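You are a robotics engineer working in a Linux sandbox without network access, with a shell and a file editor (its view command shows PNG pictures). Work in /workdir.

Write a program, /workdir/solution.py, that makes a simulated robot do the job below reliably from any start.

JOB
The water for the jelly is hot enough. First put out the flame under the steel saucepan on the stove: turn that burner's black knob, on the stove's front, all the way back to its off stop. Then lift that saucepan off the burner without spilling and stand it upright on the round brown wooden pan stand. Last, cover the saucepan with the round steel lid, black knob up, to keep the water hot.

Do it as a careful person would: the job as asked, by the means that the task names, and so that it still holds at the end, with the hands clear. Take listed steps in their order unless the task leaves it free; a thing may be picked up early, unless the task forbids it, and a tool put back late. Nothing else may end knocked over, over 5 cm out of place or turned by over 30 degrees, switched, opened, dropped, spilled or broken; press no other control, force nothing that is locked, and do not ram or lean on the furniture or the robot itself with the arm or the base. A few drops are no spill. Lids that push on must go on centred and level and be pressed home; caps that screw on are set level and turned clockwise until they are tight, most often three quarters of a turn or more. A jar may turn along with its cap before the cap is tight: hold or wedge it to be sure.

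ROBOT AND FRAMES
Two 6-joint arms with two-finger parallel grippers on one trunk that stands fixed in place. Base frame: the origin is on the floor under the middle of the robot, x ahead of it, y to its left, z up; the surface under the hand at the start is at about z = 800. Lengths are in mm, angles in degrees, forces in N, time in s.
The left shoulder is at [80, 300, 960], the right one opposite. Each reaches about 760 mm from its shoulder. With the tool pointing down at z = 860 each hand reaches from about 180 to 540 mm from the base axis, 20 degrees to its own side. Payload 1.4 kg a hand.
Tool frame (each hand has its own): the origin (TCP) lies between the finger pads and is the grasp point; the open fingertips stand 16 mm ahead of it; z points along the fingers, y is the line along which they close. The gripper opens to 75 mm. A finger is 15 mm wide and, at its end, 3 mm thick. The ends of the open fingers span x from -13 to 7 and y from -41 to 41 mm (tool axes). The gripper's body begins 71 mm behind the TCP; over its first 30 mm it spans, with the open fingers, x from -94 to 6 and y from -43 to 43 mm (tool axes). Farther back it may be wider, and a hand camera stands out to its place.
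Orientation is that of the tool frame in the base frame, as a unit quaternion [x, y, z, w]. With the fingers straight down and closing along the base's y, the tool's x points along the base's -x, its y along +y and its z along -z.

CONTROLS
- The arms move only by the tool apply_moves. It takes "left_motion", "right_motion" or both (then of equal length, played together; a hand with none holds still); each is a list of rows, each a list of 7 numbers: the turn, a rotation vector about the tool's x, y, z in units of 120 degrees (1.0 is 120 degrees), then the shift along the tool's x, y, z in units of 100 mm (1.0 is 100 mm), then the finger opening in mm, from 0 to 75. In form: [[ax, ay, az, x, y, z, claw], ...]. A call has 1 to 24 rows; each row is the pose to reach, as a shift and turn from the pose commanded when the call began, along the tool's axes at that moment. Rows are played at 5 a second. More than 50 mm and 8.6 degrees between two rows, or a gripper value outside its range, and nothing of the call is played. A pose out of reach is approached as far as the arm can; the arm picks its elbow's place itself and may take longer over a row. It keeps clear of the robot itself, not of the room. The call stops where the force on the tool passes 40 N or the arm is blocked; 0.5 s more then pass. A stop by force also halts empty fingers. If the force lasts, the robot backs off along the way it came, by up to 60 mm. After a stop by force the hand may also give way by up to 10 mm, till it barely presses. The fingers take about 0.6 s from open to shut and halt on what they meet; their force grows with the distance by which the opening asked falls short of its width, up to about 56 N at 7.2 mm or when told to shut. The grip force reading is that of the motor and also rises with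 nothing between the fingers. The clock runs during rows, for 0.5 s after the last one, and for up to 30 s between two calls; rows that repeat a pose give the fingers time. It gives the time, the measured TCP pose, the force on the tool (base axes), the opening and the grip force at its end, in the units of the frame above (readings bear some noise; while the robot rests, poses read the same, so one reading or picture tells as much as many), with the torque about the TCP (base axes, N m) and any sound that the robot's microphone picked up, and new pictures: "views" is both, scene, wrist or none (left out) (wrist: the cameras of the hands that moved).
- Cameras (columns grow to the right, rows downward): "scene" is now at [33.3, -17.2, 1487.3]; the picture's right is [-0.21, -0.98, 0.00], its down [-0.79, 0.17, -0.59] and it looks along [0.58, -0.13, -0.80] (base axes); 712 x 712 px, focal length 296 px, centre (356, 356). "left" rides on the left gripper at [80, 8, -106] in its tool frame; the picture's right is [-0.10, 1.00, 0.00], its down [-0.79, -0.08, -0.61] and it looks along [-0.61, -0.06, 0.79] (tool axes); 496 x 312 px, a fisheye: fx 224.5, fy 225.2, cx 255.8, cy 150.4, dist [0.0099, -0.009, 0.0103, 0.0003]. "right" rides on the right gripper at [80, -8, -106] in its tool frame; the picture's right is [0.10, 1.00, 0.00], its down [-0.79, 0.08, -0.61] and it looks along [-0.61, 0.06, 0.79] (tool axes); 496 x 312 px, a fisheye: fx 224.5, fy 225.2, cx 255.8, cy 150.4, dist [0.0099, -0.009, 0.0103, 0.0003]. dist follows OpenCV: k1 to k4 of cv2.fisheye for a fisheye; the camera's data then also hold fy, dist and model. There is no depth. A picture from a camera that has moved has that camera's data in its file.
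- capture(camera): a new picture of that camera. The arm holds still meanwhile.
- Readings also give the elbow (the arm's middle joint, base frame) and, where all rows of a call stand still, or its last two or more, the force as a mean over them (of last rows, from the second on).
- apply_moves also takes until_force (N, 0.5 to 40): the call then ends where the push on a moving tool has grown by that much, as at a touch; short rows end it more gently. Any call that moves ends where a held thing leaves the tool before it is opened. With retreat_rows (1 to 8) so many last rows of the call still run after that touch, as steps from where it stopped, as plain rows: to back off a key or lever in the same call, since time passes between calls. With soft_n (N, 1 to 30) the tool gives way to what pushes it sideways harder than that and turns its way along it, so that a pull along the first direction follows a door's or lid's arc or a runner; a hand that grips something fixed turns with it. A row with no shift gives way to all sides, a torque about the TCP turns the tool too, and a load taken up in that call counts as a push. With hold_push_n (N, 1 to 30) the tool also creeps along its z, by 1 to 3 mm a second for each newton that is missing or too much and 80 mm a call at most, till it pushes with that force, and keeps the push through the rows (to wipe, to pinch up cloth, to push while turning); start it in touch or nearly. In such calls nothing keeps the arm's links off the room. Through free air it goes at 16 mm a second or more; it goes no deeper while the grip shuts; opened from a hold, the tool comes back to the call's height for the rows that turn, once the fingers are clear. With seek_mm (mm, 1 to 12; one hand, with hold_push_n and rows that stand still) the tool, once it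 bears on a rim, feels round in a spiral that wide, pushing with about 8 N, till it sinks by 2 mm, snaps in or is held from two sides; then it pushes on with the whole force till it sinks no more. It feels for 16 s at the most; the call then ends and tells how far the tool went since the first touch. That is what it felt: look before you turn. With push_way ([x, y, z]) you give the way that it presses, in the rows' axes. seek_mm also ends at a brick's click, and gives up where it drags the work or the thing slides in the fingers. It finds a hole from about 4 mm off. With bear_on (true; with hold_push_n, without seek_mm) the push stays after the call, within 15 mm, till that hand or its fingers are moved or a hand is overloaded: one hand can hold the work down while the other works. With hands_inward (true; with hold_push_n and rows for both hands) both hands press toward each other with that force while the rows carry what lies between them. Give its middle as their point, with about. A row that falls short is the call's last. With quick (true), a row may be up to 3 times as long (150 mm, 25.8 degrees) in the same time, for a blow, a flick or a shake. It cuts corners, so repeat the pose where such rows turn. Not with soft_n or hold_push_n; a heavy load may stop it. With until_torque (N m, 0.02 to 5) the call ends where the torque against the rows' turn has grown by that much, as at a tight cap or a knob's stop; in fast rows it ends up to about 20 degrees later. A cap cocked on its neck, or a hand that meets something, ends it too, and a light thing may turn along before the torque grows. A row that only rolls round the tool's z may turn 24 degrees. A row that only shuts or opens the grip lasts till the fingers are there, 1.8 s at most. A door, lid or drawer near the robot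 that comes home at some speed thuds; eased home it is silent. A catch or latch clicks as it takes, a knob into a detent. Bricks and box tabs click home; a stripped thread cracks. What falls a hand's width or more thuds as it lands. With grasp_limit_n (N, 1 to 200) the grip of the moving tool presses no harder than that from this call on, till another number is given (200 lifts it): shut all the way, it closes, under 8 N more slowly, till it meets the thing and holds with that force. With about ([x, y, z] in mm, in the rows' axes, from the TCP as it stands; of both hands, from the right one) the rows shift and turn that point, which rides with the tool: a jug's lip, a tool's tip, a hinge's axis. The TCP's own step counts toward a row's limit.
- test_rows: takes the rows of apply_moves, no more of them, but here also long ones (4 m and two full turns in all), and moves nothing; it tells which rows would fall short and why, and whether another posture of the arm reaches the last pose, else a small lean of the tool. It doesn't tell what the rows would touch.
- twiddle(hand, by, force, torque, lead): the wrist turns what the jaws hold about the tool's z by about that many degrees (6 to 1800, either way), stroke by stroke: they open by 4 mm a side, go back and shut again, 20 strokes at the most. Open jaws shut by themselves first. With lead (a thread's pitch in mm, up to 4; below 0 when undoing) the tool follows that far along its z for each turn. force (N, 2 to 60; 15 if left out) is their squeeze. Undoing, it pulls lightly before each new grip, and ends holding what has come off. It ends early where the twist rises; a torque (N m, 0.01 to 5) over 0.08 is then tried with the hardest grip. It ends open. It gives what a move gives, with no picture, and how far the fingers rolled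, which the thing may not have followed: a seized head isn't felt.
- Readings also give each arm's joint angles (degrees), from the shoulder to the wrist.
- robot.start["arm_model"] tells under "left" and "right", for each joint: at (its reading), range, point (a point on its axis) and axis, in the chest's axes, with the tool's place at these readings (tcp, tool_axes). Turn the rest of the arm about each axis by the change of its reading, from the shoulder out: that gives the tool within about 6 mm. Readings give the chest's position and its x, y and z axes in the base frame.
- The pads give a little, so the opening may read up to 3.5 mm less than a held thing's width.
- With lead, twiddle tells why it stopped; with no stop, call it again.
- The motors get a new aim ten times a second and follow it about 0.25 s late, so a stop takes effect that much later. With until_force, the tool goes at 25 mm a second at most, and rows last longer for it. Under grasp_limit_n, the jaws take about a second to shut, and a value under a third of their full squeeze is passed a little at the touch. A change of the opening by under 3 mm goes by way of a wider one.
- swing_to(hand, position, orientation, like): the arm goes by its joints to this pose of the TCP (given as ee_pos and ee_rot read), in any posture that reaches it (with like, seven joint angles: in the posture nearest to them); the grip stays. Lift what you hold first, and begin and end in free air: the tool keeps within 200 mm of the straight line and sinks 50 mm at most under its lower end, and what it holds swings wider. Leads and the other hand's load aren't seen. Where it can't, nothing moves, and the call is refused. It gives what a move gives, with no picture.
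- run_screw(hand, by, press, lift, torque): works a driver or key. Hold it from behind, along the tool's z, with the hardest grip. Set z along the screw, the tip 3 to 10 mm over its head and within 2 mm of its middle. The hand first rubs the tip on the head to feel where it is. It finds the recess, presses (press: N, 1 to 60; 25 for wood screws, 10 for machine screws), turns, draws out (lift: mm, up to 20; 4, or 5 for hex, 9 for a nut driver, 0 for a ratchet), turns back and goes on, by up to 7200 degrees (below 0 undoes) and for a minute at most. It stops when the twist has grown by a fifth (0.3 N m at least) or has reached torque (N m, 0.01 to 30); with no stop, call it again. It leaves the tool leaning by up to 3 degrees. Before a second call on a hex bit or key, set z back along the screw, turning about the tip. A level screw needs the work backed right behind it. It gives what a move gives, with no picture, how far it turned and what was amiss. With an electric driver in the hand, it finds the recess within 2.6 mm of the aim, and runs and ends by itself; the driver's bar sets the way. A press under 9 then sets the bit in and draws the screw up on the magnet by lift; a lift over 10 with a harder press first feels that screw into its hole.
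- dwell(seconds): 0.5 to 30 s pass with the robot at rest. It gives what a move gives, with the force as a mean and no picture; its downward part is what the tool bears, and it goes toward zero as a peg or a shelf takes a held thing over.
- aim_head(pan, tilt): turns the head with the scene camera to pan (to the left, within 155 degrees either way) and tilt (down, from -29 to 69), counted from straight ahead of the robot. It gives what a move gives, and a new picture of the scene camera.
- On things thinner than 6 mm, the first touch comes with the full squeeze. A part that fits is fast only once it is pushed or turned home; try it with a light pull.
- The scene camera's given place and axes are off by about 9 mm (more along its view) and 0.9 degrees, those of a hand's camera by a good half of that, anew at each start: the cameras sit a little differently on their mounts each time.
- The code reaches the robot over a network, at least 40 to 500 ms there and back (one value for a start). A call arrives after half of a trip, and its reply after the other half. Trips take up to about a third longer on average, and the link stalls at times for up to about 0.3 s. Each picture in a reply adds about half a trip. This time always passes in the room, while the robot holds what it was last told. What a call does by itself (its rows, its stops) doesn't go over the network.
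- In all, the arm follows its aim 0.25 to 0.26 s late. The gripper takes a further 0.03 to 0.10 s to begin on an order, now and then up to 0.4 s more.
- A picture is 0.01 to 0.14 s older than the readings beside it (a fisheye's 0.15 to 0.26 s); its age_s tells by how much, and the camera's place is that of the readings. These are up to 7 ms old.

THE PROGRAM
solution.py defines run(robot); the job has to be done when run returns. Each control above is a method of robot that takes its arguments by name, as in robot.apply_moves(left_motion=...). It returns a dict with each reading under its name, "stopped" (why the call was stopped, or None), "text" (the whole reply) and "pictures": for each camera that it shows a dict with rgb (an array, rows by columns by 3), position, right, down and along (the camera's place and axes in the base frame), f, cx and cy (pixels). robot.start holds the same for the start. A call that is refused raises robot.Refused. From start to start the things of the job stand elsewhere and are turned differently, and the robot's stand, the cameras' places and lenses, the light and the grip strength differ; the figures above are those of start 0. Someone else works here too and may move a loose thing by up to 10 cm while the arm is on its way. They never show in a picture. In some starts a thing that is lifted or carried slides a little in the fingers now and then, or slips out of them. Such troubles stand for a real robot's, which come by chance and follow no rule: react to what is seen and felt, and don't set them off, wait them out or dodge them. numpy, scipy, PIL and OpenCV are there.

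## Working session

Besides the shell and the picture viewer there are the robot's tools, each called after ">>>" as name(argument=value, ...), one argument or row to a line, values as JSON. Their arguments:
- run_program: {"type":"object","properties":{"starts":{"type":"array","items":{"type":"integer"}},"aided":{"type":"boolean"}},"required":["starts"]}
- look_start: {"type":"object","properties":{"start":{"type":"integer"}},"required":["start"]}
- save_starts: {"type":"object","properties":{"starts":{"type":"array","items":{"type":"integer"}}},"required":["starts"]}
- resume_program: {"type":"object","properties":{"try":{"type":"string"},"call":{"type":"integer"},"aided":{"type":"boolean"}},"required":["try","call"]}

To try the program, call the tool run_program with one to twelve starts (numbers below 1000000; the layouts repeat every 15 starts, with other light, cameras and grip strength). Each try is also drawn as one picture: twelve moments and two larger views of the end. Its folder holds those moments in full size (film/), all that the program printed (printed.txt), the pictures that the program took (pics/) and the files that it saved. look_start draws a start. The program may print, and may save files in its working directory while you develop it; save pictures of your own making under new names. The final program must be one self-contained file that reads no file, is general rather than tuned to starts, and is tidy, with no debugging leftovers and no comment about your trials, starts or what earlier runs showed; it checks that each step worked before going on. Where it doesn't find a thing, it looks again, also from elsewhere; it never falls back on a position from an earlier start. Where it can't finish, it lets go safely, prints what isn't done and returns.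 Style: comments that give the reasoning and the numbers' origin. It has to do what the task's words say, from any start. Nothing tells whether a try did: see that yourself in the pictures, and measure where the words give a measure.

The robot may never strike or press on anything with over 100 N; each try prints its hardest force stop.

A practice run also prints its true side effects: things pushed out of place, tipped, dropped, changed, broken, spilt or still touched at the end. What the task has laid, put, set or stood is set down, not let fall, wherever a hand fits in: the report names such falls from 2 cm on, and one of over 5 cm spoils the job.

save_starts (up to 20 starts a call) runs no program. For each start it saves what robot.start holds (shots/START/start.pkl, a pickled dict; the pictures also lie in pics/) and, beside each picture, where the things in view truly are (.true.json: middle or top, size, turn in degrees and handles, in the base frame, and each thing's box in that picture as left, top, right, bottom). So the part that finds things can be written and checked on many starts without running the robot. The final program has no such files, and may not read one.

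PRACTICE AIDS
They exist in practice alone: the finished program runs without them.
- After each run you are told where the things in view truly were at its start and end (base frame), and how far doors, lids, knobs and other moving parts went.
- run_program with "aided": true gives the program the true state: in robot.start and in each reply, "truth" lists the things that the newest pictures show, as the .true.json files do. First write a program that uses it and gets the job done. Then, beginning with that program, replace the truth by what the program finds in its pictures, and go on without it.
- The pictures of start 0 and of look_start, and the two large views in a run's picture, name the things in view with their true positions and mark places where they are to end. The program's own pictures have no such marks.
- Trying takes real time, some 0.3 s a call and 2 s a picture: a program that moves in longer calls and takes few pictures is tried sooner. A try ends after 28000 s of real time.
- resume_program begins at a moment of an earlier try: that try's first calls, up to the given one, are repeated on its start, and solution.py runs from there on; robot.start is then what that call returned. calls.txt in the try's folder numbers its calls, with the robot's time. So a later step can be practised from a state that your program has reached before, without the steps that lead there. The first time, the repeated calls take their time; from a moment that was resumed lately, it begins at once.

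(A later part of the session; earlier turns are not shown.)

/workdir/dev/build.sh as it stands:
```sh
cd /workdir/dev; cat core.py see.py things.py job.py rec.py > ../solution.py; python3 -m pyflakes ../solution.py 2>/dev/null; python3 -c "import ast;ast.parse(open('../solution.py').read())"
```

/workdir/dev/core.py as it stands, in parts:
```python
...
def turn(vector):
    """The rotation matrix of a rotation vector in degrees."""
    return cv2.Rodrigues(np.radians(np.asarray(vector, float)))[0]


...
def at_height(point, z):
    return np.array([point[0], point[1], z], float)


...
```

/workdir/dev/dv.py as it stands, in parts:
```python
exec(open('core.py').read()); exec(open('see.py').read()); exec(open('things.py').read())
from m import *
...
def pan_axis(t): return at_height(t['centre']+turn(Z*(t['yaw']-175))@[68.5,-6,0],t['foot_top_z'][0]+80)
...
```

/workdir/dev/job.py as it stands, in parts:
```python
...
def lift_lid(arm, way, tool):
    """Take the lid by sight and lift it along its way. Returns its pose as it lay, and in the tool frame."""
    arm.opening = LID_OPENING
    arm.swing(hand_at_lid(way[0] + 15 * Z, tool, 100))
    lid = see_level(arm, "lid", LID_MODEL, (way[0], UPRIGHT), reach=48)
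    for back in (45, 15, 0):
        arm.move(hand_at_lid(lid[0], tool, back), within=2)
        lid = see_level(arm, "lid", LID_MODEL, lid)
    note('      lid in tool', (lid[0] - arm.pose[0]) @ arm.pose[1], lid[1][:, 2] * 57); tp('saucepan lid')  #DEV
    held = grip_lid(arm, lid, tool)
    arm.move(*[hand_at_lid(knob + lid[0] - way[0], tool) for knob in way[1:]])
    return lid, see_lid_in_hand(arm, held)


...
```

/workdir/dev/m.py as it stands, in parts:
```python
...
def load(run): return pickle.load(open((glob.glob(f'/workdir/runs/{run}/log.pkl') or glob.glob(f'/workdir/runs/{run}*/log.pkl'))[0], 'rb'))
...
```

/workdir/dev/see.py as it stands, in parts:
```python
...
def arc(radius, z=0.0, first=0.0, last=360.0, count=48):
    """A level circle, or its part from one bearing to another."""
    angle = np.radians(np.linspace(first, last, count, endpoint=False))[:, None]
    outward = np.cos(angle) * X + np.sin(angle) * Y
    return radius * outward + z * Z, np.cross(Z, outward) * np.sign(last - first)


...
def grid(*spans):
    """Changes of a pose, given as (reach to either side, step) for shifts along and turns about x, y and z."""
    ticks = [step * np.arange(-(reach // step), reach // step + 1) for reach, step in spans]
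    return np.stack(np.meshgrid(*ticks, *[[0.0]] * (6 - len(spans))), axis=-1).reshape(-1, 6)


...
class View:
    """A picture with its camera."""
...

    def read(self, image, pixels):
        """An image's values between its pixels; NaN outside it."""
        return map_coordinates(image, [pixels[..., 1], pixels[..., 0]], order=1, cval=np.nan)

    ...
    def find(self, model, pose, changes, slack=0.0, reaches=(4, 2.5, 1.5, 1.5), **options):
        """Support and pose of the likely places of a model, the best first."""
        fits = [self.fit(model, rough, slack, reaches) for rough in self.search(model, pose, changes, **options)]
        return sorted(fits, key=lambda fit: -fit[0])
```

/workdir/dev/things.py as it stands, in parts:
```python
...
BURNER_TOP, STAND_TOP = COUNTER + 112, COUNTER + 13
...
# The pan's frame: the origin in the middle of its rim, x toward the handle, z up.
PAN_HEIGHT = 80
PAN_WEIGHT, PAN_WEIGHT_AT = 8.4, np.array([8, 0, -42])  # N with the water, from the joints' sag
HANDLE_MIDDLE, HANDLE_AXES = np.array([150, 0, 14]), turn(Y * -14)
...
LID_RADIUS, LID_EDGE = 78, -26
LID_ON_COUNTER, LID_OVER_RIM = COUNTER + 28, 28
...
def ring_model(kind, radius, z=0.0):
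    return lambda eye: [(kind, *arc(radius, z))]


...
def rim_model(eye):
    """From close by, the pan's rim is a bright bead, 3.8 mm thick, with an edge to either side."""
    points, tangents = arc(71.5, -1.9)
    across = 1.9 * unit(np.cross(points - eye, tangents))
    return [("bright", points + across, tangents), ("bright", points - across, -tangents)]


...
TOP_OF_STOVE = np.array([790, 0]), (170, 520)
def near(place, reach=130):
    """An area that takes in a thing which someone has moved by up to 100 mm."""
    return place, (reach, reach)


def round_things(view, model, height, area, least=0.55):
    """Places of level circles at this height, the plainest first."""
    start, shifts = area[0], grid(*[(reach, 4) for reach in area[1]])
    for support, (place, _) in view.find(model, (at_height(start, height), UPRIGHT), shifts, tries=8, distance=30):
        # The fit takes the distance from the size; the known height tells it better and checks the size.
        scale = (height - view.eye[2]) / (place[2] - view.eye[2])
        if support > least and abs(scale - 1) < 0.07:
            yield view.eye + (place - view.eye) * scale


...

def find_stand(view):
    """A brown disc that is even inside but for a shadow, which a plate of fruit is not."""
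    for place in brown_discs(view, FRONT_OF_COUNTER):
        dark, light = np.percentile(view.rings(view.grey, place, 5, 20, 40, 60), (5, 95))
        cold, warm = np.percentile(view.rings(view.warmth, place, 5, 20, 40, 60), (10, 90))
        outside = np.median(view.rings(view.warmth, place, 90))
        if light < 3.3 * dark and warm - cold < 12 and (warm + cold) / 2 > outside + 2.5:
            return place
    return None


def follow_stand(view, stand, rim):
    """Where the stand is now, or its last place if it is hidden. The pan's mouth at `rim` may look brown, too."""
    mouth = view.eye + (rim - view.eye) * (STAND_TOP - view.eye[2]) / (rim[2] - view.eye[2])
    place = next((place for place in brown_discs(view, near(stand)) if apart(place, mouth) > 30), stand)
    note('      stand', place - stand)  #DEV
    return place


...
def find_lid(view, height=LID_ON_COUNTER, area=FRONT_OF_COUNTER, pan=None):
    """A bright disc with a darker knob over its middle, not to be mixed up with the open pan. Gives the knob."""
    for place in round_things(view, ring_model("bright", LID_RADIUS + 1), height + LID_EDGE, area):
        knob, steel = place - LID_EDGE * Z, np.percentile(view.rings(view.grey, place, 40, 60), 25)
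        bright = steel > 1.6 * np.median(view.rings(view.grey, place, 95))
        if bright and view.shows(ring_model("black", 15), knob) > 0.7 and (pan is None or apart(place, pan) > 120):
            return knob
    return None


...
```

```bash
cd /workdir/dev; cp things.py things_v3.py; python3 - <<'E'
s=open('things.py').read()
def rep(a,b):
    global s
    assert s.count(a)==1,(s.count(a),a)
    s=s.replace(a,b)
a=s.index("def round_things("); b=s.index("def find_stand(")
s=s[:a]+'''def round_things(view, model, height, area, least=0.55, errors=(0,)):
    """Level circles at about this height, the plainest first, each at the distance that its size tells."""
    start, shifts = area[0], grid(*[(reach, 4) for reach in area[1]])
    for error in errors:
        pose = at_height(start, height + error), UPRIGHT
        for support, (place, _) in view.find(model, pose, shifts, tries=8, distance=30):
            # The camera's given pose puts heights off by about 13 mm.
            if support > least and abs(place[2] - height) < 50:
                yield place


def find_pan(view, foot=BURNER_TOP, area=TOP_OF_STOVE):
    """The middle of the rim. That is so thin a line that it has to be tried in several sizes."""
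    height = foot + PAN_HEIGHT
    for place in round_things(view, ring_model("line", RIM_RADIUS), height, area, errors=(0, -18, 18, -36, 36)):
        # The view of the burner is so flat that the size tells the distance better than the known height.
        return at_height(place, height) if foot == BURNER_TOP else view.slid(place, height)
    return None


def brown_discs(view, area):
    """Warmer in colour than the counter. Half of the outline will do, so the pan may hide the rest."""
    for place in round_things(view, ring_model("brown", 73), STAND_TOP, area, least=0.45):
        yield view.slid(place, STAND_TOP)


'''+s[b:]
rep('''    mouth = view.eye + (rim - view.eye) * (STAND_TOP - view.eye[2]) / (rim[2] - view.eye[2])
''','''    mouth = view.slid(rim, STAND_TOP)
''')
rep('''        knob, steel = place - LID_EDGE * Z,''','''        place = view.slid(place, height + LID_EDGE)
        knob, steel = place - LID_EDGE * Z,''')
rep("PAN_HEIGHT = 80\n","PAN_HEIGHT, RIM_RADIUS = 80, 71.5\n")
rep("arc(71.5, -1.9)","arc(RIM_RADIUS, -1.9)")
open('things.py','w').write(s)
s=open('see.py').read()
rep('''    def read(self, image, pixels):''','''    def slid(self, point, height):
        """A point moved along its line of sight to this height."""
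        return self.eye + (point - self.eye) * (height - self.eye[2]) / (point[2] - self.eye[2])

    def read(self, image, pixels):''')
open('see.py','w').write(s)
E
cat > t53.py <<'E'
exec(open('dv.py').read()); note=lambda *a:None
import sys
D=pickle.load(open('heads.pkl','rb')); rng=np.random.default_rng(int(sys.argv[1])); K=float(sys.argv[2]); R=[]
def pert(pic,dp,dr):
    p=dict(pic); p['position']=np.array(p['position'])+dp
    for k in ('right','down','along'): p[k]=turn(dr)@np.array(p[k])
    return View(p)
f=lambda a,t:np.full(2,np.nan) if a is None else (a-t)[:2]
for n,items in sorted(D.items()):
    dp,dr=rng.normal(0,6*K,3),rng.normal(0,.55*K,3); t0=time.time()
    kind,pic,T=items[0]; v=pert(pic,dp,dr)
    row=[f(find_pan(v),pan_axis(T['steel saucepan'])),f(find_stand(v),T['wooden pan stand']['centre']),f(find_lid(v),T['saucepan lid']['centre'])]
    cov=[x for x in items if x[0]=='cover_pan']
    if len(cov)>1:
        kind,pic,T=cov[0]; v=pert(pic,dp,dr); t=pan_axis(T['steel saucepan']); rim=find_pan(v,STAND_TOP,near(t))
        row+=[f(rim,t),f(find_lid(v,pan=t),T['saucepan lid']['centre'])]
        false=find_pan(v)
        kind,pic,T=cov[-1]; v=pert(pic,dp,dr)
        row+=[f(find_lid(v,893+LID_OVER_RIM,near(t if rim is None else rim,70)),T['saucepan lid']['centre'])]
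        R.append(row)
        if np.isnan(row).any() or abs(np.array(row)).max()>55 or false is not None: print(n,np.array(row).round().ravel(),false,'%.0fs'%(time.time()-t0),flush=True)
print(np.nanmean(R,0).ravel()); print(np.nanstd(R,0).ravel())
E
(python3 t53.py 0 0 > o1.txt &) ; python3 t53.py 1 1 > o2.txt; sleep 20; cat o1.txt o2.txt
```

```text
5 [ -5.   5.  -4.  -3.   3.  -8.  -2.  -1.   3. -10.  nan  nan] None 3s
32 [-3. -1. 11.  3. 17. -9. 15.  5. 17. -9. 15.  7.] [577.1 132.4 992. ] 2s
[-0.7  1.1 -1.4  0.7  2.6  0.2  1.4  1.7  2.6  0.7  2.3  2.2]
[ 7.1  8.8  9.8  8.8 10.9  8.   9.4  8.3 11.   8.7  9.6  8.2]
5 [ -9.   5. -10.  -2.  -4.  -5.  -9.   0.  -4.  -7.  nan  nan] None 3s
32 [10.  6. 19.  5. 27. -5. 23.  7. 27. -4. 23.  9.] [587.4 136.9 992. ] 2s
34 [ nan  nan -32.  -4. -32.   8. -31.  -5. -32.   8. -29.  -6.] None 3s
73 [19. 13. 21. 18. 24. 13. 24. 17. 24. 13. 26. 19.] [589.   64.6 992. ] 2s
[-1.   0.7 -4.2  0.1 -0.7  0.9 -1.4  0.9 -0.9  1.4 -0.5  1.3]
[12.  12.5 16.3 11.6 16.6 11.7 16.1 11.1 16.9 12.1 16.2 11.4]
```

```bash
cd /workdir/dev; python3 - <<'E'
s=open('things.py').read()
def rep(a,b):
    global s
    assert s.count(a)==1,(s.count(a),a)
    s=s.replace(a,b)
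rep('''    start, shifts = area[0], grid(*[(reach, 4) for reach in area[1]])
    for error in errors:
        pose = at_height(start, height + error), UPRIGHT
        for support, (place, _) in view.find(model, pose, shifts, tries=8, distance=30):
            # The camera's given pose puts heights off by about 13 mm.
            if support > least and abs(place[2] - height) < 50:
                yield place
''','''    middle, shifts = at_height(area[0], height), grid(*[(reach, 4) for reach in area[1]])
    for error in errors:
        for support, (place, _) in view.find(model, (middle + error * Z, UPRIGHT), shifts, tries=8, distance=30):
            inside = (abs(view.slid(place, height) - middle)[:2] < area[1]).all()
            # The camera's given pose puts heights off by about 1.5 per cent of the distance.
            if support > least and inside and abs(place[2] - height) < 0.07 * np.linalg.norm(place - view.eye):
                yield place
''')
open('things.py','w').write(s)
E
(python3 t53.py 2 1 > o1.txt; python3 t53.py 4 1.3 >> o1.txt ) & (python3 t53.py 1 1 > o2.txt;python3 t53.py 3 1 >> o2.txt) ; wait; cat o1.txt o2.txt
```

```text
5 [ -8.  -4.  -9. -11.  -3. -15.  -7.  -8.  -3. -17.  nan  nan] None 2s
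[-1.2 -0.9 -2.7 -2.4  1.9 -2.5  0.2 -1.2  1.3 -1.9  1.1 -0.6]
[ 9.8 12.7 15.7 11.8 16.9 12.4 15.4 11.3 16.8 12.6 15.5 10.9]
5 [ 2. 31. 13. 25. 20. 22. 13. 26. 21. 20. nan nan] None 2s
[0.1 2.6 0.8 1.9 4.7 1.7 3.5 2.8 4.6 2.  3.9 2.5]
[10.4 18.  18.4 16.7 19.3 16.7 17.8 16.1 19.9 16.8 18.3 15.6]
5 [ -9.   5. -10.  -2.  -4.  -5.  -9.   0.  -4.  -7.  nan  nan] None 2s
[-0.8  0.4 -4.2  0.1 -0.7  0.9 -1.4  0.9 -0.9  1.4 -0.5  1.3]
[11.9 12.4 16.3 11.6 16.6 11.7 16.1 11.1 16.9 12.1 16.2 11.4]
5 [ -8.  -2. -14. -12.  -5. -13. -12.  -9.  -5. -15.  nan  nan] None 2s
32 [ 5. 19. 38. 34. 40. 13. nan nan 40. 13. 42. 38.] None 3s
[-1.9  2.4 -3.8  2.3 -0.2  1.8 -2.1  2.2 -0.5  2.3  0.2  4. ]
[ 6.9 15.3 14.7 15.9 16.  14.  13.2 14.8 16.2 14.8 15.  15.7]
```

```bash
cd /workdir/dev; for f in $(grep -l "left the tool" ../runs/0{1[5-9],2}*/dev.txt); do echo $f; grep -B6 "left the tool" $f | grep -E "lid in tool|grip|STOP" | cut -c1-140 | head -3; done; grep -h "lid in tool" ../runs/02[012]*/dev.txt | awk '{$1=$1;print}' | cut -d']' -f1 | tr '\n' ';' | sed 's/lid in tool//g'
```

```text
../runs/016_start3/dev.txt
      lid in tool [-3.9 -0.3  6.4] [ 2.4 -1.  56.9]
145 t=198.9 cover_pan>lift_lid>grip_lid>grip apply_moves l3 p=[365.9, 64.5, 832.0] gap=30.2 F=[-2.7, -0.1, 1.0]
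147 t=202.7 cover_pan>lift_lid>see_lid_in_hand apply_moves l1 p=[366.4, 55.1, 987.4] gap=0.7 F=[0.5, -0.8, 0.5] PIC STOP stopped in row 1 (l
../runs/018_start3/dev.txt
      lid in tool [-2.1 -1.1  7. ] [ 1.8 -1.5 57. ]
110 t=150.7 cover_pan>lift_lid>grip_lid>grip apply_moves l3 p=[459.5, 111.9, 833.9] gap=30.2 F=[-3.8, 0.9, 0.8]
111 t=153.1 cover_pan>lift_lid>move apply_moves l10 p=[442.9, 113.2, 934.0] gap=0.0 F=[3.2, -1.8, 1.8] STOP stopped in row 9 (left hand): th
../runs/019_start21/dev.txt
      lid in tool [ 3.  -0.6  4.4] [ 1.4 -3.7 56.9]
 94 t=127.7 cover_pan>lift_lid>grip_lid>move apply_moves r1 p=[418.0, -130.8, 835.8] gap=60.4 F=[-1.5, -0.8, 1.6]
 95 t=128.7 cover_pan>lift_lid>grip_lid>move apply_moves r1 p=[417.7, -132.1, 835.6] gap=60.4 F=[-3.2, -1.0, -1.0]
../runs/019_start24/dev.txt
 58 t=96.8 put_out_flame>turn_knob>grip apply_moves r3 p=[555.7, 13.0, 862.0] gap=33.5 F=[3.5, 3.3, 0.1]
 59 t=98.7 put_out_flame>turn_knob apply_moves r5 p=[551.2, 10.8, 862.3] gap=26.0 F=[3.6, 2.3, 1.4] STOP stopped in row 5 (right hand): the 
../runs/019_start25/dev.txt
 64 t=81.4 put_out_flame>turn_knob>grip apply_moves r3 p=[556.6, 6.4, 862.7] gap=22.3 F=[-0.3, 0.0, 0.2] STOP stopped in row 1 (right hand):
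../runs/021_start46/dev.txt
      lid in tool [-3.9  1.2  6.6] [ 1.9  1.4 56.9]
102 t=143.0 cover_pan>lift_lid>grip_lid>grip apply_moves r3 p=[428.8, -190.9, 834.6] gap=30.4 F=[0.6, -1.0, 1.5]
103 t=146.1 cover_pan>lift_lid>move apply_moves r10 p=[428.0, -191.5, 985.3] gap=2.0 F=[-1.9, -1.1, -0.1] STOP stopped in row 10 (right hand
../runs/022_start61/dev.txt
      lid in tool [ 0.8 -0.4  5.7] [ 2.4  1.1 56.9]
 96 t=135.8 cover_pan>lift_lid>grip_lid>grip apply_moves r3 p=[428.0, -191.2, 834.1] gap=30.2 F=[-1.5, -0.7, 1.2]
 97 t=138.7 cover_pan>lift_lid>move apply_moves r10 p=[425.5, -192.5, 983.2] gap=0.0 F=[4.2, 0.2, 1.7] STOP stopped in row 10 (right hand): 
../runs/022_start64/dev.txt
      lid in tool [-2.5  0.2  5.7] [ 0.4 -3.4 56.9]
 98 t=169.7 cover_pan>lift_lid>grip_lid>grip apply_moves r3 p=[392.8, -285.0, 836.2] gap=30.2 F=[-3.3, -0.1, 0.1]
 99 t=172.8 cover_pan>lift_lid>move apply_moves r10 p=[395.4, -285.0, 987.2] gap=0.0 F=[3.0, 1.0, 2.4] STOP stopped in row 10 (right hand): 
 [-0.2 0.5 4.2; [-1.5 0.1 6.7; [-0.3 -0.2 5.1; [-1.9 -0.3 5.3; [0.4 0.2 6.7; [-2. -1.6 7.3; [-0.7 -1.2 6. ; [-3.1 -2. 5.5; [-2.5 -0.8 5.2; [-1.4 0. 5.7; [0. 0.4 5.3; [-3.9 1.2 6.6; [-1.5 -0.5 6.3; [-0.3 -0.5 5.2; [ 2.3 -0.6 4.6; [-2.8 -0.5 3.5; [0.2 0.6 5.6; [-0. 0.9 5.6; [-2.9 -0.5 5.7; [ 0.8 -0.4 5.7; [-2.1 -0.9 6.1; [-2.5 0.2 5.7; [-1.3 0.2 4. ; [-0.5 -0.3 5.3; [-0.7 0.4 6. ;
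```

```bash
cd /workdir/dev; sh build.sh
```

```text
(no output)
```

>>> run_program(
  starts=[53,48,51,52,54,55,56,50,62,63],
  aided=true,
)

```text
start 53: the program ran to its end; ended at 166 s after 106 calls; force stops 0; side effects: none; picture: runs/023_start53/film.png
truly, at the start (base frame, mm): left burner knob middle [579.0, 3.0, 856.0], turned to 90.0 degrees (shut 0.0, open 140.0); steel saucepan middle [697.0, 6.0, 970.0], turned 175.0 degrees; wooden pan stand middle [360.0, 78.0, 807.0], turned 131.0 degrees; saucepan lid middle [426.0, -167.0, 816.0], turned -86.0 degrees; blue measuring spoon middle [444.0, -330.0, 808.0], turned 7.0 degrees; right burner knob middle [579.0, -352.0, 856.0], turned to 0.0 degrees (shut 0.0, open 140.0); round cake mould middle [645.0, 315.0, 829.0], turned -90.0 degrees; banana slice middle [596.0, 518.0, 818.0], turned -41.0 degrees; banana slice middle [596.0, 519.0, 809.0], turned -35.0 degrees; banana slice middle [592.0, 563.0, 818.0], turned -84.0 degrees; banana slice middle [593.0, 561.0, 809.0], turned -76.0 degrees; banana slice middle [627.0, 543.0, 816.0], turned -34.0 degrees; banana slice middle [623.0, 545.0, 808.0], turned -27.0 degrees; mango cube middle [658.0, 540.0, 826.0], turned 87.0 degrees; drip tray middle [757.0, -351.0, 884.0], turned -90.0 degrees; burner head middle [757.0, -351.0, 884.0], turned -90.0 degrees
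truly, at the end (base frame, mm): left burner knob middle [579.0, 3.0, 856.0], turned to 0.0 degrees (shut 0.0, open 140.0); steel saucepan middle [332.0, 9.0, 870.0], turned -104.0 degrees; wooden pan stand middle [360.0, 78.0, 806.0], turned 131.0 degrees; saucepan lid middle [349.0, 76.0, 907.0], turned -53.0 degrees; blue measuring spoon middle [444.0, -330.0, 808.0], turned 7.0 degrees; tea towel middle [448.0, -688.0, 803.0], its own corners [[281.0, -574.0, 801.0], [283.0, -579.0, 803.0], [290.0, -578.0, 804.0], [294.0, -578.0, 806.0]], 26% lying open; banana slice middle [596.0, 518.0, 818.0], turned -41.0 degrees; right burner knob middle [579.0, -352.0, 856.0], turned to 0.0 degrees (shut 0.0, open 140.0); banana slice middle [592.0, 563.0, 818.0], turned -84.0 degrees; banana slice middle [593.0, 561.0, 809.0], turned -76.0 degrees; banana slice middle [602.0, 597.0, 818.0], turned 30.0 degrees; banana slice middle [627.0, 543.0, 816.0], turned -34.0 degrees; spoilt banana slice middle [634.0, 490.0, 809.0], turned 96.0 degrees; mango cube middle [654.0, 513.0, 825.0], turned -153.0 degrees; kiwi slice middle [643.0, 592.0, 813.0], turned 170.0 degrees; mango cube middle [658.0, 540.0, 826.0], turned 87.0 degrees
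truly, parts that move: left burner knob turns from 0 (shut) to 140 (open) degrees: 90 at the start, -0 to 90 on the way, 0 at the end; right burner knob turns from 0 (shut) to 140 (open) degrees: 0 at the start, 0 to 0 on the way, 0 at the end
Done: the flame is out, and the pan stands covered on its stand.

start 48: the program ran to its end; ended at 193 s after 143 calls; force stops 0; side effects: none; picture: runs/023_start48/film.png
truly, at the start (base frame, mm): left burner knob middle [579.0, 53.0, 856.0], turned to 90.0 degrees (shut 0.0, open 140.0); steel saucepan middle [697.0, 56.0, 970.0], turned 175.0 degrees; wooden pan stand middle [418.0, 345.0, 807.0], turned -20.0 degrees; saucepan lid middle [464.0, 108.0, 816.0], turned 175.0 degrees; blue measuring spoon middle [444.0, -144.0, 808.0], turned 7.0 degrees; right burner knob middle [579.0, -302.0, 856.0], turned to 0.0 degrees (shut 0.0, open 140.0); round cake mould middle [645.0, 365.0, 829.0], turned -90.0 degrees; banana slice middle [596.0, 568.0, 818.0], turned -41.0 degrees; banana slice middle [596.0, 569.0, 809.0], turned -35.0 degrees; tea towel middle [448.0, -638.0, 803.0], its own corners [[281.0, -524.0, 801.0], [283.0, -529.0, 803.0], [290.0, -528.0, 804.0], [294.0, -528.0, 806.0]], 26% lying open; spoilt banana slice middle [634.0, 540.0, 809.0], turned 96.0 degrees; drip tray middle [757.0, -301.0, 884.0], turned -90.0 degrees; burner head middle [757.0, -301.0, 884.0], turned -90.0 degrees; pan support middle [757.0, -301.0, 901.0], turned -90.0 degrees; mango cube middle [654.0, 563.0, 825.0], turned -153.0 degrees; mango cube middle [654.0, 561.0, 812.0], turned -151.0 degrees
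truly, at the end (base frame, mm): left burner knob middle [579.0, 53.0, 856.0], turned to 0.0 degrees (shut 0.0, open 140.0); steel saucepan middle [418.0, 276.0, 871.0], turned -89.0 degrees; wooden pan stand middle [418.0, 345.0, 806.0], turned -20.0 degrees; saucepan lid middle [419.0, 343.0, 907.0], turned -151.0 degrees; tea towel middle [448.0, -638.0, 803.0], its own corners [[281.0, -524.0, 801.0], [283.0, -529.0, 803.0], [290.0, -528.0, 804.0], [294.0, -528.0, 806.0]], 26% lying open; banana slice middle [596.0, 568.0, 818.0], turned -41.0 degrees; banana slice middle [596.0, 569.0, 809.0], turned -35.0 degrees; banana slice middle [592.0, 613.0, 818.0], turned -84.0 degrees; banana slice middle [593.0, 611.0, 809.0], turned -76.0 degrees; right burner knob middle [579.0, -302.0, 856.0], turned to 0.0 degrees (shut 0.0, open 140.0); banana slice middle [602.0, 647.0, 818.0], turned 30.0 degrees; banana slice middle [602.0, 647.0, 809.0], turned 21.0 degrees; banana slice middle [627.0, 593.0, 816.0], turned -34.0 degrees; spoilt banana slice middle [634.0, 540.0, 809.0], turned 96.0 degrees; mango cube middle [654.0, 563.0, 825.0], turned -153.0 degrees; mango cube middle [654.0, 561.0, 812.0], turned -151.0 degrees
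truly, parts that move: left burner knob turns from 0 (shut) to 140 (open) degrees: 90 at the start, -0 to 90.3 on the way, 0 at the end; right burner knob turns from 0 (shut) to 140 (open) degrees: 0 at the start, 0 to 0 on the way, 0 at the end; right crockery cupboard door turns from 0 (shut) to 108 (open) degrees: 0 at the start, 0 to 0 on the way, 0 at the end
Done: the flame is out, and the pan stands covered on its stand.

start 51: the program ran to its end; ended at 317 s after 217 calls; force stops 0; side effects: none; picture: runs/023_start51/film.png
truly, at the start (base frame, mm): left burner knob middle [579.0, -197.0, 856.0], turned to 90.0 degrees (shut 0.0, open 140.0); steel saucepan middle [697.0, -194.0, 970.0], turned 175.0 degrees; wooden pan stand middle [368.0, 200.0, 807.0], turned -138.0 degrees; saucepan lid middle [427.0, -129.0, 816.0], turned 63.0 degrees; blue measuring spoon middle [444.0, -291.0, 808.0], turned 7.0 degrees; banana slice middle [596.0, 318.0, 818.0], turned -41.0 degrees; banana slice middle [596.0, 319.0, 809.0], turned -35.0 degrees; banana slice middle [592.0, 363.0, 818.0], turned -84.0 degrees; banana slice middle [593.0, 361.0, 809.0], turned -76.0 degrees; banana slice middle [602.0, 397.0, 818.0], turned 30.0 degrees; banana slice middle [627.0, 343.0, 816.0], turned -34.0 degrees; banana slice middle [623.0, 345.0, 808.0], turned -27.0 degrees; spoilt banana slice middle [634.0, 290.0, 809.0], turned 96.0 degrees; mango cube middle [654.0, 313.0, 825.0], turned -153.0 degrees; mango cube middle [654.0, 311.0, 812.0], turned -151.0 degrees; mango cube middle [658.0, 340.0, 826.0], turned 87.0 degrees
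truly, at the end (base frame, mm): left burner knob middle [579.0, -197.0, 856.0], turned to 0.0 degrees (shut 0.0, open 140.0); steel saucepan middle [364.0, 132.0, 871.0], turned -92.0 degrees; wooden pan stand middle [368.0, 200.0, 806.0], turned -138.0 degrees; saucepan lid middle [367.0, 203.0, 907.0], turned 108.0 degrees; blue measuring spoon middle [444.0, -291.0, 808.0], turned 7.0 degrees; right burner knob middle [579.0, -552.0, 856.0], turned to 0.0 degrees (shut 0.0, open 140.0); black grape middle [587.0, 570.0, 812.0], turned -111.0 degrees; green grape middle [582.0, 593.0, 812.0], turned -24.0 degrees; green grape middle [599.0, 548.0, 812.0], turned 82.0 degrees; banana slice middle [602.0, 397.0, 818.0], turned 30.0 degrees; banana slice middle [592.0, 363.0, 818.0], turned -84.0 degrees; black grape middle [616.0, 532.0, 812.0], turned 69.0 degrees; banana slice middle [602.0, 397.0, 809.0], turned 21.0 degrees; orange segment middle [615.0, 563.0, 812.0], turned 141.0 degrees; orange segment middle [604.0, 612.0, 811.0], turned 95.0 degrees; banana slice middle [593.0, 361.0, 809.0], turned -76.0 degrees
truly, parts that move: left burner knob turns from 0 (shut) to 140 (open) degrees: 90 at the start, -0 to 90 on the way, 0 at the end; right burner knob turns from 0 (shut) to 140 (open) degrees: 0 at the start, 0 to 0 on the way, 0 at the end
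Mishap: the fingers have missed the lid's knob
Mishap: the left hand does not see the lid
Done: the flame is out, and the pan stands covered on its stand.

start 52: the program ran to its end; ended at 201 s after 146 calls; force stops 0; side effects: none; picture: runs/023_start52/film.png
truly, at the start (base frame, mm): left burner knob middle [579.0, 3.0, 856.0], turned to 90.0 degrees (shut 0.0, open 140.0); steel saucepan middle [697.0, 6.0, 970.0], turned 175.0 degrees; wooden pan stand middle [409.0, 231.0, 807.0], turned 106.0 degrees; saucepan lid middle [422.0, -4.0, 816.0], turned 133.0 degrees; blue measuring spoon middle [444.0, -154.0, 808.0], turned 7.0 degrees; right burner knob middle [579.0, -352.0, 856.0], turned to 0.0 degrees (shut 0.0, open 140.0); round cake mould middle [645.0, 315.0, 829.0], turned -90.0 degrees; banana slice middle [596.0, 518.0, 818.0], turned -41.0 degrees; banana slice middle [596.0, 519.0, 809.0], turned -35.0 degrees; banana slice middle [592.0, 563.0, 818.0], turned -84.0 degrees; banana slice middle [593.0, 561.0, 809.0], turned -76.0 degrees; banana slice middle [627.0, 543.0, 816.0], turned -34.0 degrees; banana slice middle [623.0, 545.0, 808.0], turned -27.0 degrees; mango cube middle [658.0, 540.0, 826.0], turned 87.0 degrees; drip tray middle [757.0, -351.0, 884.0], turned -90.0 degrees; burner head middle [757.0, -351.0, 884.0], turned -90.0 degrees
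truly, at the end (base frame, mm): left burner knob middle [579.0, 3.0, 856.0], turned to 0.0 degrees (shut 0.0, open 140.0); steel saucepan middle [403.0, 161.0, 871.0], turned -92.0 degrees; wooden pan stand middle [409.0, 231.0, 806.0], turned 107.0 degrees; saucepan lid middle [409.0, 228.0, 907.0], turned 160.0 degrees; tea towel middle [448.0, -688.0, 803.0], its own corners [[281.0, -574.0, 801.0], [283.0, -579.0, 803.0], [290.0, -578.0, 804.0], [294.0, -578.0, 806.0]], 26% lying open; right burner knob middle [579.0, -352.0, 856.0], turned to 0.0 degrees (shut 0.0, open 140.0); banana slice middle [596.0, 518.0, 818.0], turned -41.0 degrees; banana slice middle [592.0, 563.0, 818.0], turned -84.0 degrees; banana slice middle [596.0, 519.0, 809.0], turned -35.0 degrees; banana slice middle [593.0, 561.0, 809.0], turned -76.0 degrees; banana slice middle [602.0, 597.0, 818.0], turned 30.0 degrees; banana slice middle [602.0, 597.0, 809.0], turned 21.0 degrees; banana slice middle [627.0, 543.0, 816.0], turned -34.0 degrees; spoilt banana slice middle [634.0, 490.0, 809.0], turned 96.0 degrees; mango cube middle [654.0, 513.0, 825.0], turned -153.0 degrees; kiwi slice middle [643.0, 592.0, 813.0], turned 170.0 degrees
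truly, parts that move: left burner knob turns from 0 (shut) to 140 (open) degrees: 90 at the start, -0 to 90 on the way, 0 at the end; right burner knob turns from 0 (shut) to 140 (open) degrees: 0 at the start, 0 to 0 on the way, 0 at the end; right crockery cupboard door turns from 0 (shut) to 108 (open) degrees: 0 at the start, 0 to 0 on the way, 0 at the end
Done: the flame is out, and the pan stands covered on its stand.

start 54: the program ran to its end; ended at 279 s after 172 calls; force stops 0; side effects: none; picture: runs/023_start54/film.png
truly, at the start (base frame, mm): left burner knob middle [579.0, 3.0, 856.0], turned to 90.0 degrees (shut 0.0, open 140.0); steel saucepan middle [697.0, 6.0, 970.0], turned 175.0 degrees; wooden pan stand middle [456.0, 198.0, 807.0], turned -5.0 degrees; saucepan lid middle [405.0, 12.0, 816.0], turned 168.0 degrees; blue measuring spoon middle [401.0, -232.0, 808.0], turned 7.0 degrees; right burner knob middle [579.0, -352.0, 856.0], turned to 0.0 degrees (shut 0.0, open 140.0); round cake mould middle [645.0, 315.0, 829.0], turned -90.0 degrees; banana slice middle [596.0, 518.0, 818.0], turned -41.0 degrees; banana slice middle [596.0, 519.0, 809.0], turned -35.0 degrees; banana slice middle [592.0, 563.0, 818.0], turned -84.0 degrees; banana slice middle [593.0, 561.0, 809.0], turned -76.0 degrees; banana slice middle [627.0, 543.0, 816.0], turned -34.0 degrees; mango cube middle [658.0, 540.0, 826.0], turned 87.0 degrees; drip tray middle [757.0, -351.0, 884.0], turned -90.0 degrees; burner head middle [757.0, -351.0, 884.0], turned -90.0 degrees; pan support middle [757.0, -351.0, 901.0], turned -90.0 degrees
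truly, at the end (base frame, mm): left burner knob middle [579.0, 3.0, 856.0], turned to 0.0 degrees (shut 0.0, open 140.0); steel saucepan middle [455.0, 129.0, 871.0], turned -92.0 degrees; wooden pan stand middle [456.0, 198.0, 806.0], turned -5.0 degrees; saucepan lid middle [457.0, 198.0, 907.0], turned -177.0 degrees; tea towel middle [448.0, -688.0, 803.0], its own corners [[281.0, -574.0, 801.0], [283.0, -579.0, 803.0], [290.0, -578.0, 804.0], [294.0, -578.0, 806.0]], 26% lying open; blue measuring spoon middle [401.0, -232.0, 808.0], turned 7.0 degrees; right burner knob middle [579.0, -352.0, 856.0], turned to 0.0 degrees (shut 0.0, open 140.0); banana slice middle [596.0, 518.0, 818.0], turned -41.0 degrees; banana slice middle [592.0, 563.0, 818.0], turned -84.0 degrees; banana slice middle [596.0, 519.0, 809.0], turned -35.0 degrees; banana slice middle [593.0, 561.0, 809.0], turned -76.0 degrees; banana slice middle [602.0, 597.0, 818.0], turned 30.0 degrees; banana slice middle [602.0, 597.0, 809.0], turned 21.0 degrees; banana slice middle [627.0, 543.0, 816.0], turned -34.0 degrees; spoilt banana slice middle [634.0, 490.0, 809.0], turned 96.0 degrees; mango cube middle [654.0, 513.0, 825.0], turned -153.0 degrees
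truly, parts that move: left burner knob turns from 0 (shut) to 140 (open) degrees: 90 at the start, -0 to 90.1 on the way, 0 at the end; right burner knob turns from 0 (shut) to 140 (open) degrees: 0 at the start, 0 to 0 on the way, 0 at the end; right crockery cupboard door turns from 0 (shut) to 108 (open) degrees: 0 at the start, 0 to 0 on the way, 0 at the end
Mishap: the left hand does not see the lid
Done: the flame is out, and the pan stands covered on its stand.

start 55: the program ran to its end; ended at 161 s after 116 calls; force stops 0; side effects: none; picture: runs/023_start55/film.png
truly, at the start (base frame, mm): left burner knob middle [579.0, 3.0, 856.0], turned to 90.0 degrees (shut 0.0, open 140.0); steel saucepan middle [697.0, 6.0, 970.0], turned 175.0 degrees; wooden pan stand middle [349.0, 198.0, 807.0], turned -13.0 degrees; saucepan lid middle [470.0, -107.0, 816.0], turned 134.0 degrees; blue measuring spoon middle [444.0, -276.0, 808.0], turned 7.0 degrees; right burner knob middle [579.0, -352.0, 856.0], turned to 0.0 degrees (shut 0.0, open 140.0); round cake mould middle [645.0, 315.0, 829.0], turned -90.0 degrees; banana slice middle [596.0, 518.0, 818.0], turned -41.0 degrees; banana slice middle [596.0, 519.0, 809.0], turned -35.0 degrees; spoilt banana slice middle [634.0, 490.0, 809.0], turned 96.0 degrees; banana slice middle [592.0, 563.0, 818.0], turned -84.0 degrees; banana slice middle [593.0, 561.0, 809.0], turned -76.0 degrees; mango cube middle [654.0, 513.0, 825.0], turned -153.0 degrees; banana slice middle [627.0, 543.0, 816.0], turned -34.0 degrees; banana slice middle [623.0, 545.0, 808.0], turned -27.0 degrees; mango cube middle [658.0, 540.0, 826.0], turned 87.0 degrees
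truly, at the end (base frame, mm): left burner knob middle [579.0, 3.0, 856.0], turned to 0.0 degrees (shut 0.0, open 140.0); steel saucepan middle [345.0, 129.0, 871.0], turned -91.0 degrees; wooden pan stand middle [349.0, 198.0, 806.0], turned -13.0 degrees; saucepan lid middle [347.0, 198.0, 907.0], turned 171.0 degrees; tea towel middle [448.0, -688.0, 803.0], its own corners [[281.0, -574.0, 801.0], [283.0, -579.0, 803.0], [290.0, -578.0, 804.0], [294.0, -578.0, 806.0]], 26% lying open; blue measuring spoon middle [444.0, -276.0, 808.0], turned 7.0 degrees; banana slice middle [596.0, 518.0, 818.0], turned -41.0 degrees; banana slice middle [592.0, 563.0, 818.0], turned -84.0 degrees; right burner knob middle [579.0, -352.0, 856.0], turned to 0.0 degrees (shut 0.0, open 140.0); banana slice middle [596.0, 519.0, 809.0], turned -35.0 degrees; banana slice middle [593.0, 561.0, 809.0], turned -76.0 degrees; banana slice middle [602.0, 597.0, 818.0], turned 30.0 degrees; banana slice middle [627.0, 543.0, 816.0], turned -34.0 degrees; spoilt banana slice middle [634.0, 490.0, 809.0], turned 96.0 degrees; mango cube middle [654.0, 513.0, 825.0], turned -153.0 degrees; mango cube middle [658.0, 540.0, 826.0], turned 87.0 degrees
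truly, parts that move: left burner knob turns from 0 (shut) to 140 (open) degrees: 90 at the start, -0 to 90.2 on the way, 0 at the end; right burner knob turns from 0 (shut) to 140 (open) degrees: 0 at the start, 0 to 0 on the way, 0 at the end
Done: the flame is out, and the pan stands covered on its stand.

start 56: the program ran to its end; ended at 145 s after 109 calls; force stops 0; side effects: none; picture: runs/023_start56/film.png
truly, at the start (base frame, mm): left burner knob middle [579.0, 53.0, 856.0], turned to 90.0 degrees (shut 0.0, open 140.0); steel saucepan middle [697.0, 56.0, 970.0], turned 175.0 degrees; wooden pan stand middle [392.0, 219.0, 807.0], turned -15.0 degrees; saucepan lid middle [374.0, -78.0, 816.0], turned 82.0 degrees; blue measuring spoon middle [444.0, -255.0, 808.0], turned 7.0 degrees; right burner knob middle [579.0, -302.0, 856.0], turned to 0.0 degrees (shut 0.0, open 140.0); round cake mould middle [645.0, 365.0, 829.0], turned -90.0 degrees; banana slice middle [596.0, 568.0, 818.0], turned -41.0 degrees; banana slice middle [596.0, 569.0, 809.0], turned -35.0 degrees; spoilt banana slice middle [634.0, 540.0, 809.0], turned 96.0 degrees; tea towel middle [448.0, -638.0, 803.0], its own corners [[281.0, -524.0, 801.0], [283.0, -529.0, 803.0], [290.0, -528.0, 804.0], [294.0, -528.0, 806.0]], 26% lying open; drip tray middle [757.0, -301.0, 884.0], turned -90.0 degrees; burner head middle [757.0, -301.0, 884.0], turned -90.0 degrees; pan support middle [757.0, -301.0, 901.0], turned -90.0 degrees; mango cube middle [654.0, 563.0, 825.0], turned -153.0 degrees; mango cube middle [654.0, 561.0, 812.0], turned -151.0 degrees
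truly, at the end (base frame, mm): left burner knob middle [579.0, 53.0, 856.0], turned to 0.0 degrees (shut 0.0, open 140.0); steel saucepan middle [388.0, 150.0, 871.0], turned -91.0 degrees; wooden pan stand middle [392.0, 219.0, 806.0], turned -15.0 degrees; saucepan lid middle [391.0, 218.0, 907.0], turned 99.0 degrees; tea towel middle [448.0, -638.0, 803.0], its own corners [[281.0, -524.0, 801.0], [283.0, -529.0, 803.0], [290.0, -528.0, 804.0], [294.0, -528.0, 806.0]], 26% lying open; blue measuring spoon middle [444.0, -255.0, 808.0], turned 7.0 degrees; banana slice middle [596.0, 568.0, 818.0], turned -41.0 degrees; banana slice middle [596.0, 569.0, 809.0], turned -35.0 degrees; banana slice middle [592.0, 613.0, 818.0], turned -84.0 degrees; banana slice middle [593.0, 611.0, 809.0], turned -76.0 degrees; right burner knob middle [579.0, -302.0, 856.0], turned to 0.0 degrees (shut 0.0, open 140.0); banana slice middle [602.0, 647.0, 818.0], turned 30.0 degrees; banana slice middle [602.0, 647.0, 809.0], turned 21.0 degrees; banana slice middle [627.0, 593.0, 816.0], turned -34.0 degrees; spoilt banana slice middle [634.0, 540.0, 809.0], turned 96.0 degrees; mango cube middle [654.0, 563.0, 825.0], turned -153.0 degrees
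truly, parts that move: left burner knob turns from 0 (shut) to 140 (open) degrees: 90 at the start, -0 to 90 on the way, 0 at the end; right burner knob turns from 0 (shut) to 140 (open) degrees: 0 at the start, 0 to 0 on the way, 0 at the end; right crockery cupboard door turns from 0 (shut) to 108 (open) degrees: 0 at the start, 0 to 0 on the way, 0 at the end
Done: the flame is out, and the pan stands covered on its stand.

start 50: the program ran to its end; ended at 206 s after 148 calls; force stops 0; side effects: none; picture: runs/023_start50/film.png
truly, at the start (base frame, mm): left burner knob middle [529.0, 53.0, 856.0], turned to 90.0 degrees (shut 0.0, open 140.0); steel saucepan middle [647.0, 56.0, 970.0], turned 175.0 degrees; wooden pan stand middle [424.0, 79.0, 807.0], turned -102.0 degrees; saucepan lid middle [346.0, -119.0, 816.0], turned 100.0 degrees; blue measuring spoon middle [394.0, -315.0, 808.0], turned 7.0 degrees; right burner knob middle [529.0, -302.0, 856.0], turned to 0.0 degrees (shut 0.0, open 140.0); round cake mould middle [595.0, 365.0, 829.0], turned -90.0 degrees; drip tray middle [707.0, -301.0, 884.0], turned -90.0 degrees; burner head middle [707.0, -301.0, 884.0], turned -90.0 degrees; pan support middle [707.0, -301.0, 901.0], turned -90.0 degrees; spoilt banana slice middle [584.0, 540.0, 809.0], turned 96.0 degrees; banana slice middle [546.0, 568.0, 818.0], turned -41.0 degrees; banana slice middle [546.0, 569.0, 809.0], turned -35.0 degrees; mango cube middle [604.0, 563.0, 825.0], turned -153.0 degrees; tea towel middle [398.0, -638.0, 803.0], its own corners [[231.0, -524.0, 801.0], [233.0, -529.0, 803.0], [240.0, -528.0, 804.0], [244.0, -528.0, 806.0]], 26% lying open; mango cube middle [604.0, 561.0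, 812.0], turned -151.0 degrees
truly, at the end (base frame, mm): left burner knob middle [529.0, 53.0, 856.0], turned to 0.0 degrees (shut 0.0, open 140.0); steel saucepan middle [398.0, 15.0, 871.0], turned -112.0 degrees; wooden pan stand middle [424.0, 79.0, 806.0], turned -102.0 degrees; saucepan lid middle [425.0, 79.0, 907.0], turned 126.0 degrees; tea towel middle [398.0, -638.0, 803.0], its own corners [[231.0, -524.0, 801.0], [233.0, -529.0, 803.0], [240.0, -528.0, 804.0], [244.0, -528.0, 806.0]], 26% lying open; blue measuring spoon middle [394.0, -315.0, 808.0], turned 7.0 degrees; banana slice middle [546.0, 568.0, 818.0], turned -41.0 degrees; banana slice middle [546.0, 569.0, 809.0], turned -35.0 degrees; banana slice middle [542.0, 613.0, 818.0], turned -84.0 degrees; banana slice middle [543.0, 611.0, 809.0], turned -76.0 degrees; banana slice middle [552.0, 647.0, 818.0], turned 30.0 degrees; right burner knob middle [529.0, -302.0, 856.0], turned to 0.0 degrees (shut 0.0, open 140.0); banana slice middle [577.0, 593.0, 816.0], turned -34.0 degrees; spoilt banana slice middle [584.0, 540.0, 809.0], turned 96.0 degrees; mango cube middle [604.0, 563.0, 825.0], turned -153.0 degrees; mango cube middle [604.0, 561.0, 812.0], turned -151.0 degrees
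truly, parts that move: left burner knob turns from 0 (shut) to 140 (open) degrees: 90 at the start, -0 to 90.3 on the way, 0 at the end; right burner knob turns from 0 (shut) to 140 (open) degrees: 0 at the start, 0 to 0 on the way, 0 at the end; right crockery cupboard door turns from 0 (shut) to 108 (open) degrees: 0 at the start, 0 to 0 on the way, 0 at the end
Done: the flame is out, and the pan stands covered on its stand.

start 62: the program ran to its end; ended at 162 s after 117 calls; force stops 0; side effects: none; picture: runs/023_start62/film.png
truly, at the start (base frame, mm): left burner knob middle [629.0, -147.0, 856.0], turned to 90.0 degrees (shut 0.0, open 140.0); steel saucepan middle [747.0, -144.0, 970.0], turned 175.0 degrees; wooden pan stand middle [405.0, 237.0, 807.0], turned 59.0 degrees; saucepan lid middle [400.0, -111.0, 816.0], turned 131.0 degrees; blue measuring spoon middle [494.0, -285.0, 808.0], turned 7.0 degrees; banana slice middle [646.0, 368.0, 818.0], turned -41.0 degrees; banana slice middle [642.0, 413.0, 818.0], turned -84.0 degrees; banana slice middle [643.0, 411.0, 809.0], turned -76.0 degrees; spoilt banana slice middle [684.0, 340.0, 809.0], turned 96.0 degrees; banana slice middle [652.0, 447.0, 818.0], turned 30.0 degrees; banana slice middle [677.0, 393.0, 816.0], turned -34.0 degrees; right burner knob middle [629.0, -502.0, 856.0], turned to 0.0 degrees (shut 0.0, open 140.0); mango cube middle [704.0, 363.0, 825.0], turned -153.0 degrees; mango cube middle [704.0, 361.0, 812.0], turned -151.0 degrees; mango cube middle [708.0, 390.0, 826.0], turned 87.0 degrees; mango cube middle [709.0, 390.0, 811.0], turned 85.0 degrees
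truly, at the end (base frame, mm): left burner knob middle [629.0, -147.0, 856.0], turned to 0.0 degrees (shut 0.0, open 140.0); steel saucepan middle [413.0, 167.0, 871.0], turned -85.0 degrees; wooden pan stand middle [405.0, 237.0, 806.0], turned 59.0 degrees; saucepan lid middle [408.0, 234.0, 907.0], turned 171.0 degrees; blue measuring spoon middle [494.0, -285.0, 808.0], turned 7.0 degrees; right burner knob middle [629.0, -502.0, 856.0], turned to 0.0 degrees (shut 0.0, open 140.0); banana slice middle [642.0, 413.0, 818.0], turned -84.0 degrees; black grape middle [637.0, 620.0, 812.0], turned -111.0 degrees; banana slice middle [652.0, 447.0, 818.0], turned 30.0 degrees; green grape middle [632.0, 643.0, 812.0], turned -24.0 degrees; banana slice middle [643.0, 411.0, 809.0], turned -76.0 degrees; banana slice middle [652.0, 447.0, 809.0], turned 21.0 degrees; green grape middle [649.0, 598.0, 812.0], turned 82.0 degrees; tea towel middle [498.0, -838.0, 803.0], its own corners [[331.0, -724.0, 801.0], [333.0, -729.0, 803.0], [340.0, -728.0, 804.0], [344.0, -728.0, 806.0]], 26% lying open; banana slice middle [646.0, 368.0, 818.0], turned -41.0 degrees; banana slice middle [646.0, 369.0, 809.0], turned -35.0 degrees
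truly, parts that move: left burner knob turns from 0 (shut) to 140 (open) degrees: 90 at the start, -0 to 90 on the way, 0 at the end; right burner knob turns from 0 (shut) to 140 (open) degrees: 0 at the start, 0 to 0 on the way, 0 at the end; right crockery cupboard door turns from 0 (shut) to 108 (open) degrees: 0 at the start, 0 to 0 on the way, 0 at the end
Done: the flame is out, and the pan stands covered on its stand.

start 63: the program ran to its end; ended at 196 s after 159 calls; force stops 0; side effects: none; picture: runs/023_start63/film.png
truly, at the start (base frame, mm): left burner knob middle [579.0, 53.0, 856.0], turned to 90.0 degrees (shut 0.0, open 140.0); steel saucepan middle [697.0, 56.0, 970.0], turned 175.0 degrees; wooden pan stand middle [418.0, 345.0, 807.0], turned -20.0 degrees; saucepan lid middle [464.0, 108.0, 816.0], turned 175.0 degrees; blue measuring spoon middle [444.0, -144.0, 808.0], turned 7.0 degrees; right burner knob middle [579.0, -302.0, 856.0], turned to 0.0 degrees (shut 0.0, open 140.0); round cake mould middle [645.0, 365.0, 829.0], turned -90.0 degrees; tea towel middle [448.0, -638.0, 803.0], its own corners [[281.0, -524.0, 801.0], [283.0, -529.0, 803.0], [290.0, -528.0, 804.0], [294.0, -528.0, 806.0]], 26% lying open; banana slice middle [596.0, 568.0, 818.0], turned -41.0 degrees; banana slice middle [596.0, 569.0, 809.0], turned -35.0 degrees; spoilt banana slice middle [634.0, 540.0, 809.0], turned 96.0 degrees; drip tray middle [757.0, -301.0, 884.0], turned -90.0 degrees; burner head middle [757.0, -301.0, 884.0], turned -90.0 degrees; pan support middle [757.0, -301.0, 901.0], turned -90.0 degrees; mango cube middle [654.0, 563.0, 825.0], turned -153.0 degrees; mango cube middle [654.0, 561.0,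 812.0], turned -151.0 degrees
truly, at the end (base frame, mm): left burner knob middle [579.0, 53.0, 856.0], turned to 0.0 degrees (shut 0.0, open 140.0); steel saucepan middle [422.0, 276.0, 871.0], turned -89.0 degrees; wooden pan stand middle [418.0, 345.0, 806.0], turned -20.0 degrees; saucepan lid middle [422.0, 343.0, 907.0], turned -152.0 degrees; tea towel middle [448.0, -638.0, 803.0], its own corners [[281.0, -524.0, 801.0], [283.0, -529.0, 803.0], [290.0, -528.0, 804.0], [294.0, -528.0, 806.0]], 26% lying open; banana slice middle [596.0, 568.0, 818.0], turned -41.0 degrees; banana slice middle [596.0, 569.0, 809.0], turned -35.0 degrees; banana slice middle [592.0, 613.0, 818.0], turned -84.0 degrees; banana slice middle [593.0, 611.0, 809.0], turned -76.0 degrees; right burner knob middle [579.0, -302.0, 856.0], turned to 0.0 degrees (shut 0.0, open 140.0); banana slice middle [602.0, 647.0, 818.0], turned 30.0 degrees; banana slice middle [602.0, 647.0, 809.0], turned 21.0 degrees; banana slice middle [627.0, 593.0, 816.0], turned -34.0 degrees; spoilt banana slice middle [634.0, 540.0, 809.0], turned 96.0 degrees; mango cube middle [654.0, 563.0, 825.0], turned -153.0 degrees; mango cube middle [654.0, 561.0, 812.0], turned -151.0 degrees
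truly, parts that move: left burner knob turns from 0 (shut) to 140 (open) degrees: 90 at the start, -0 to 90.1 on the way, 0 at the end; right burner knob turns from 0 (shut) to 140 (open) degrees: 0 at the start, 0 to 0 on the way, 0 at the end; right crockery cupboard door turns from 0 (shut) to 108 (open) degrees: 0 at the start, 0 to 0 on the way, 0 at the end
Done: the flame is out, and the pan stands covered on its stand.
```

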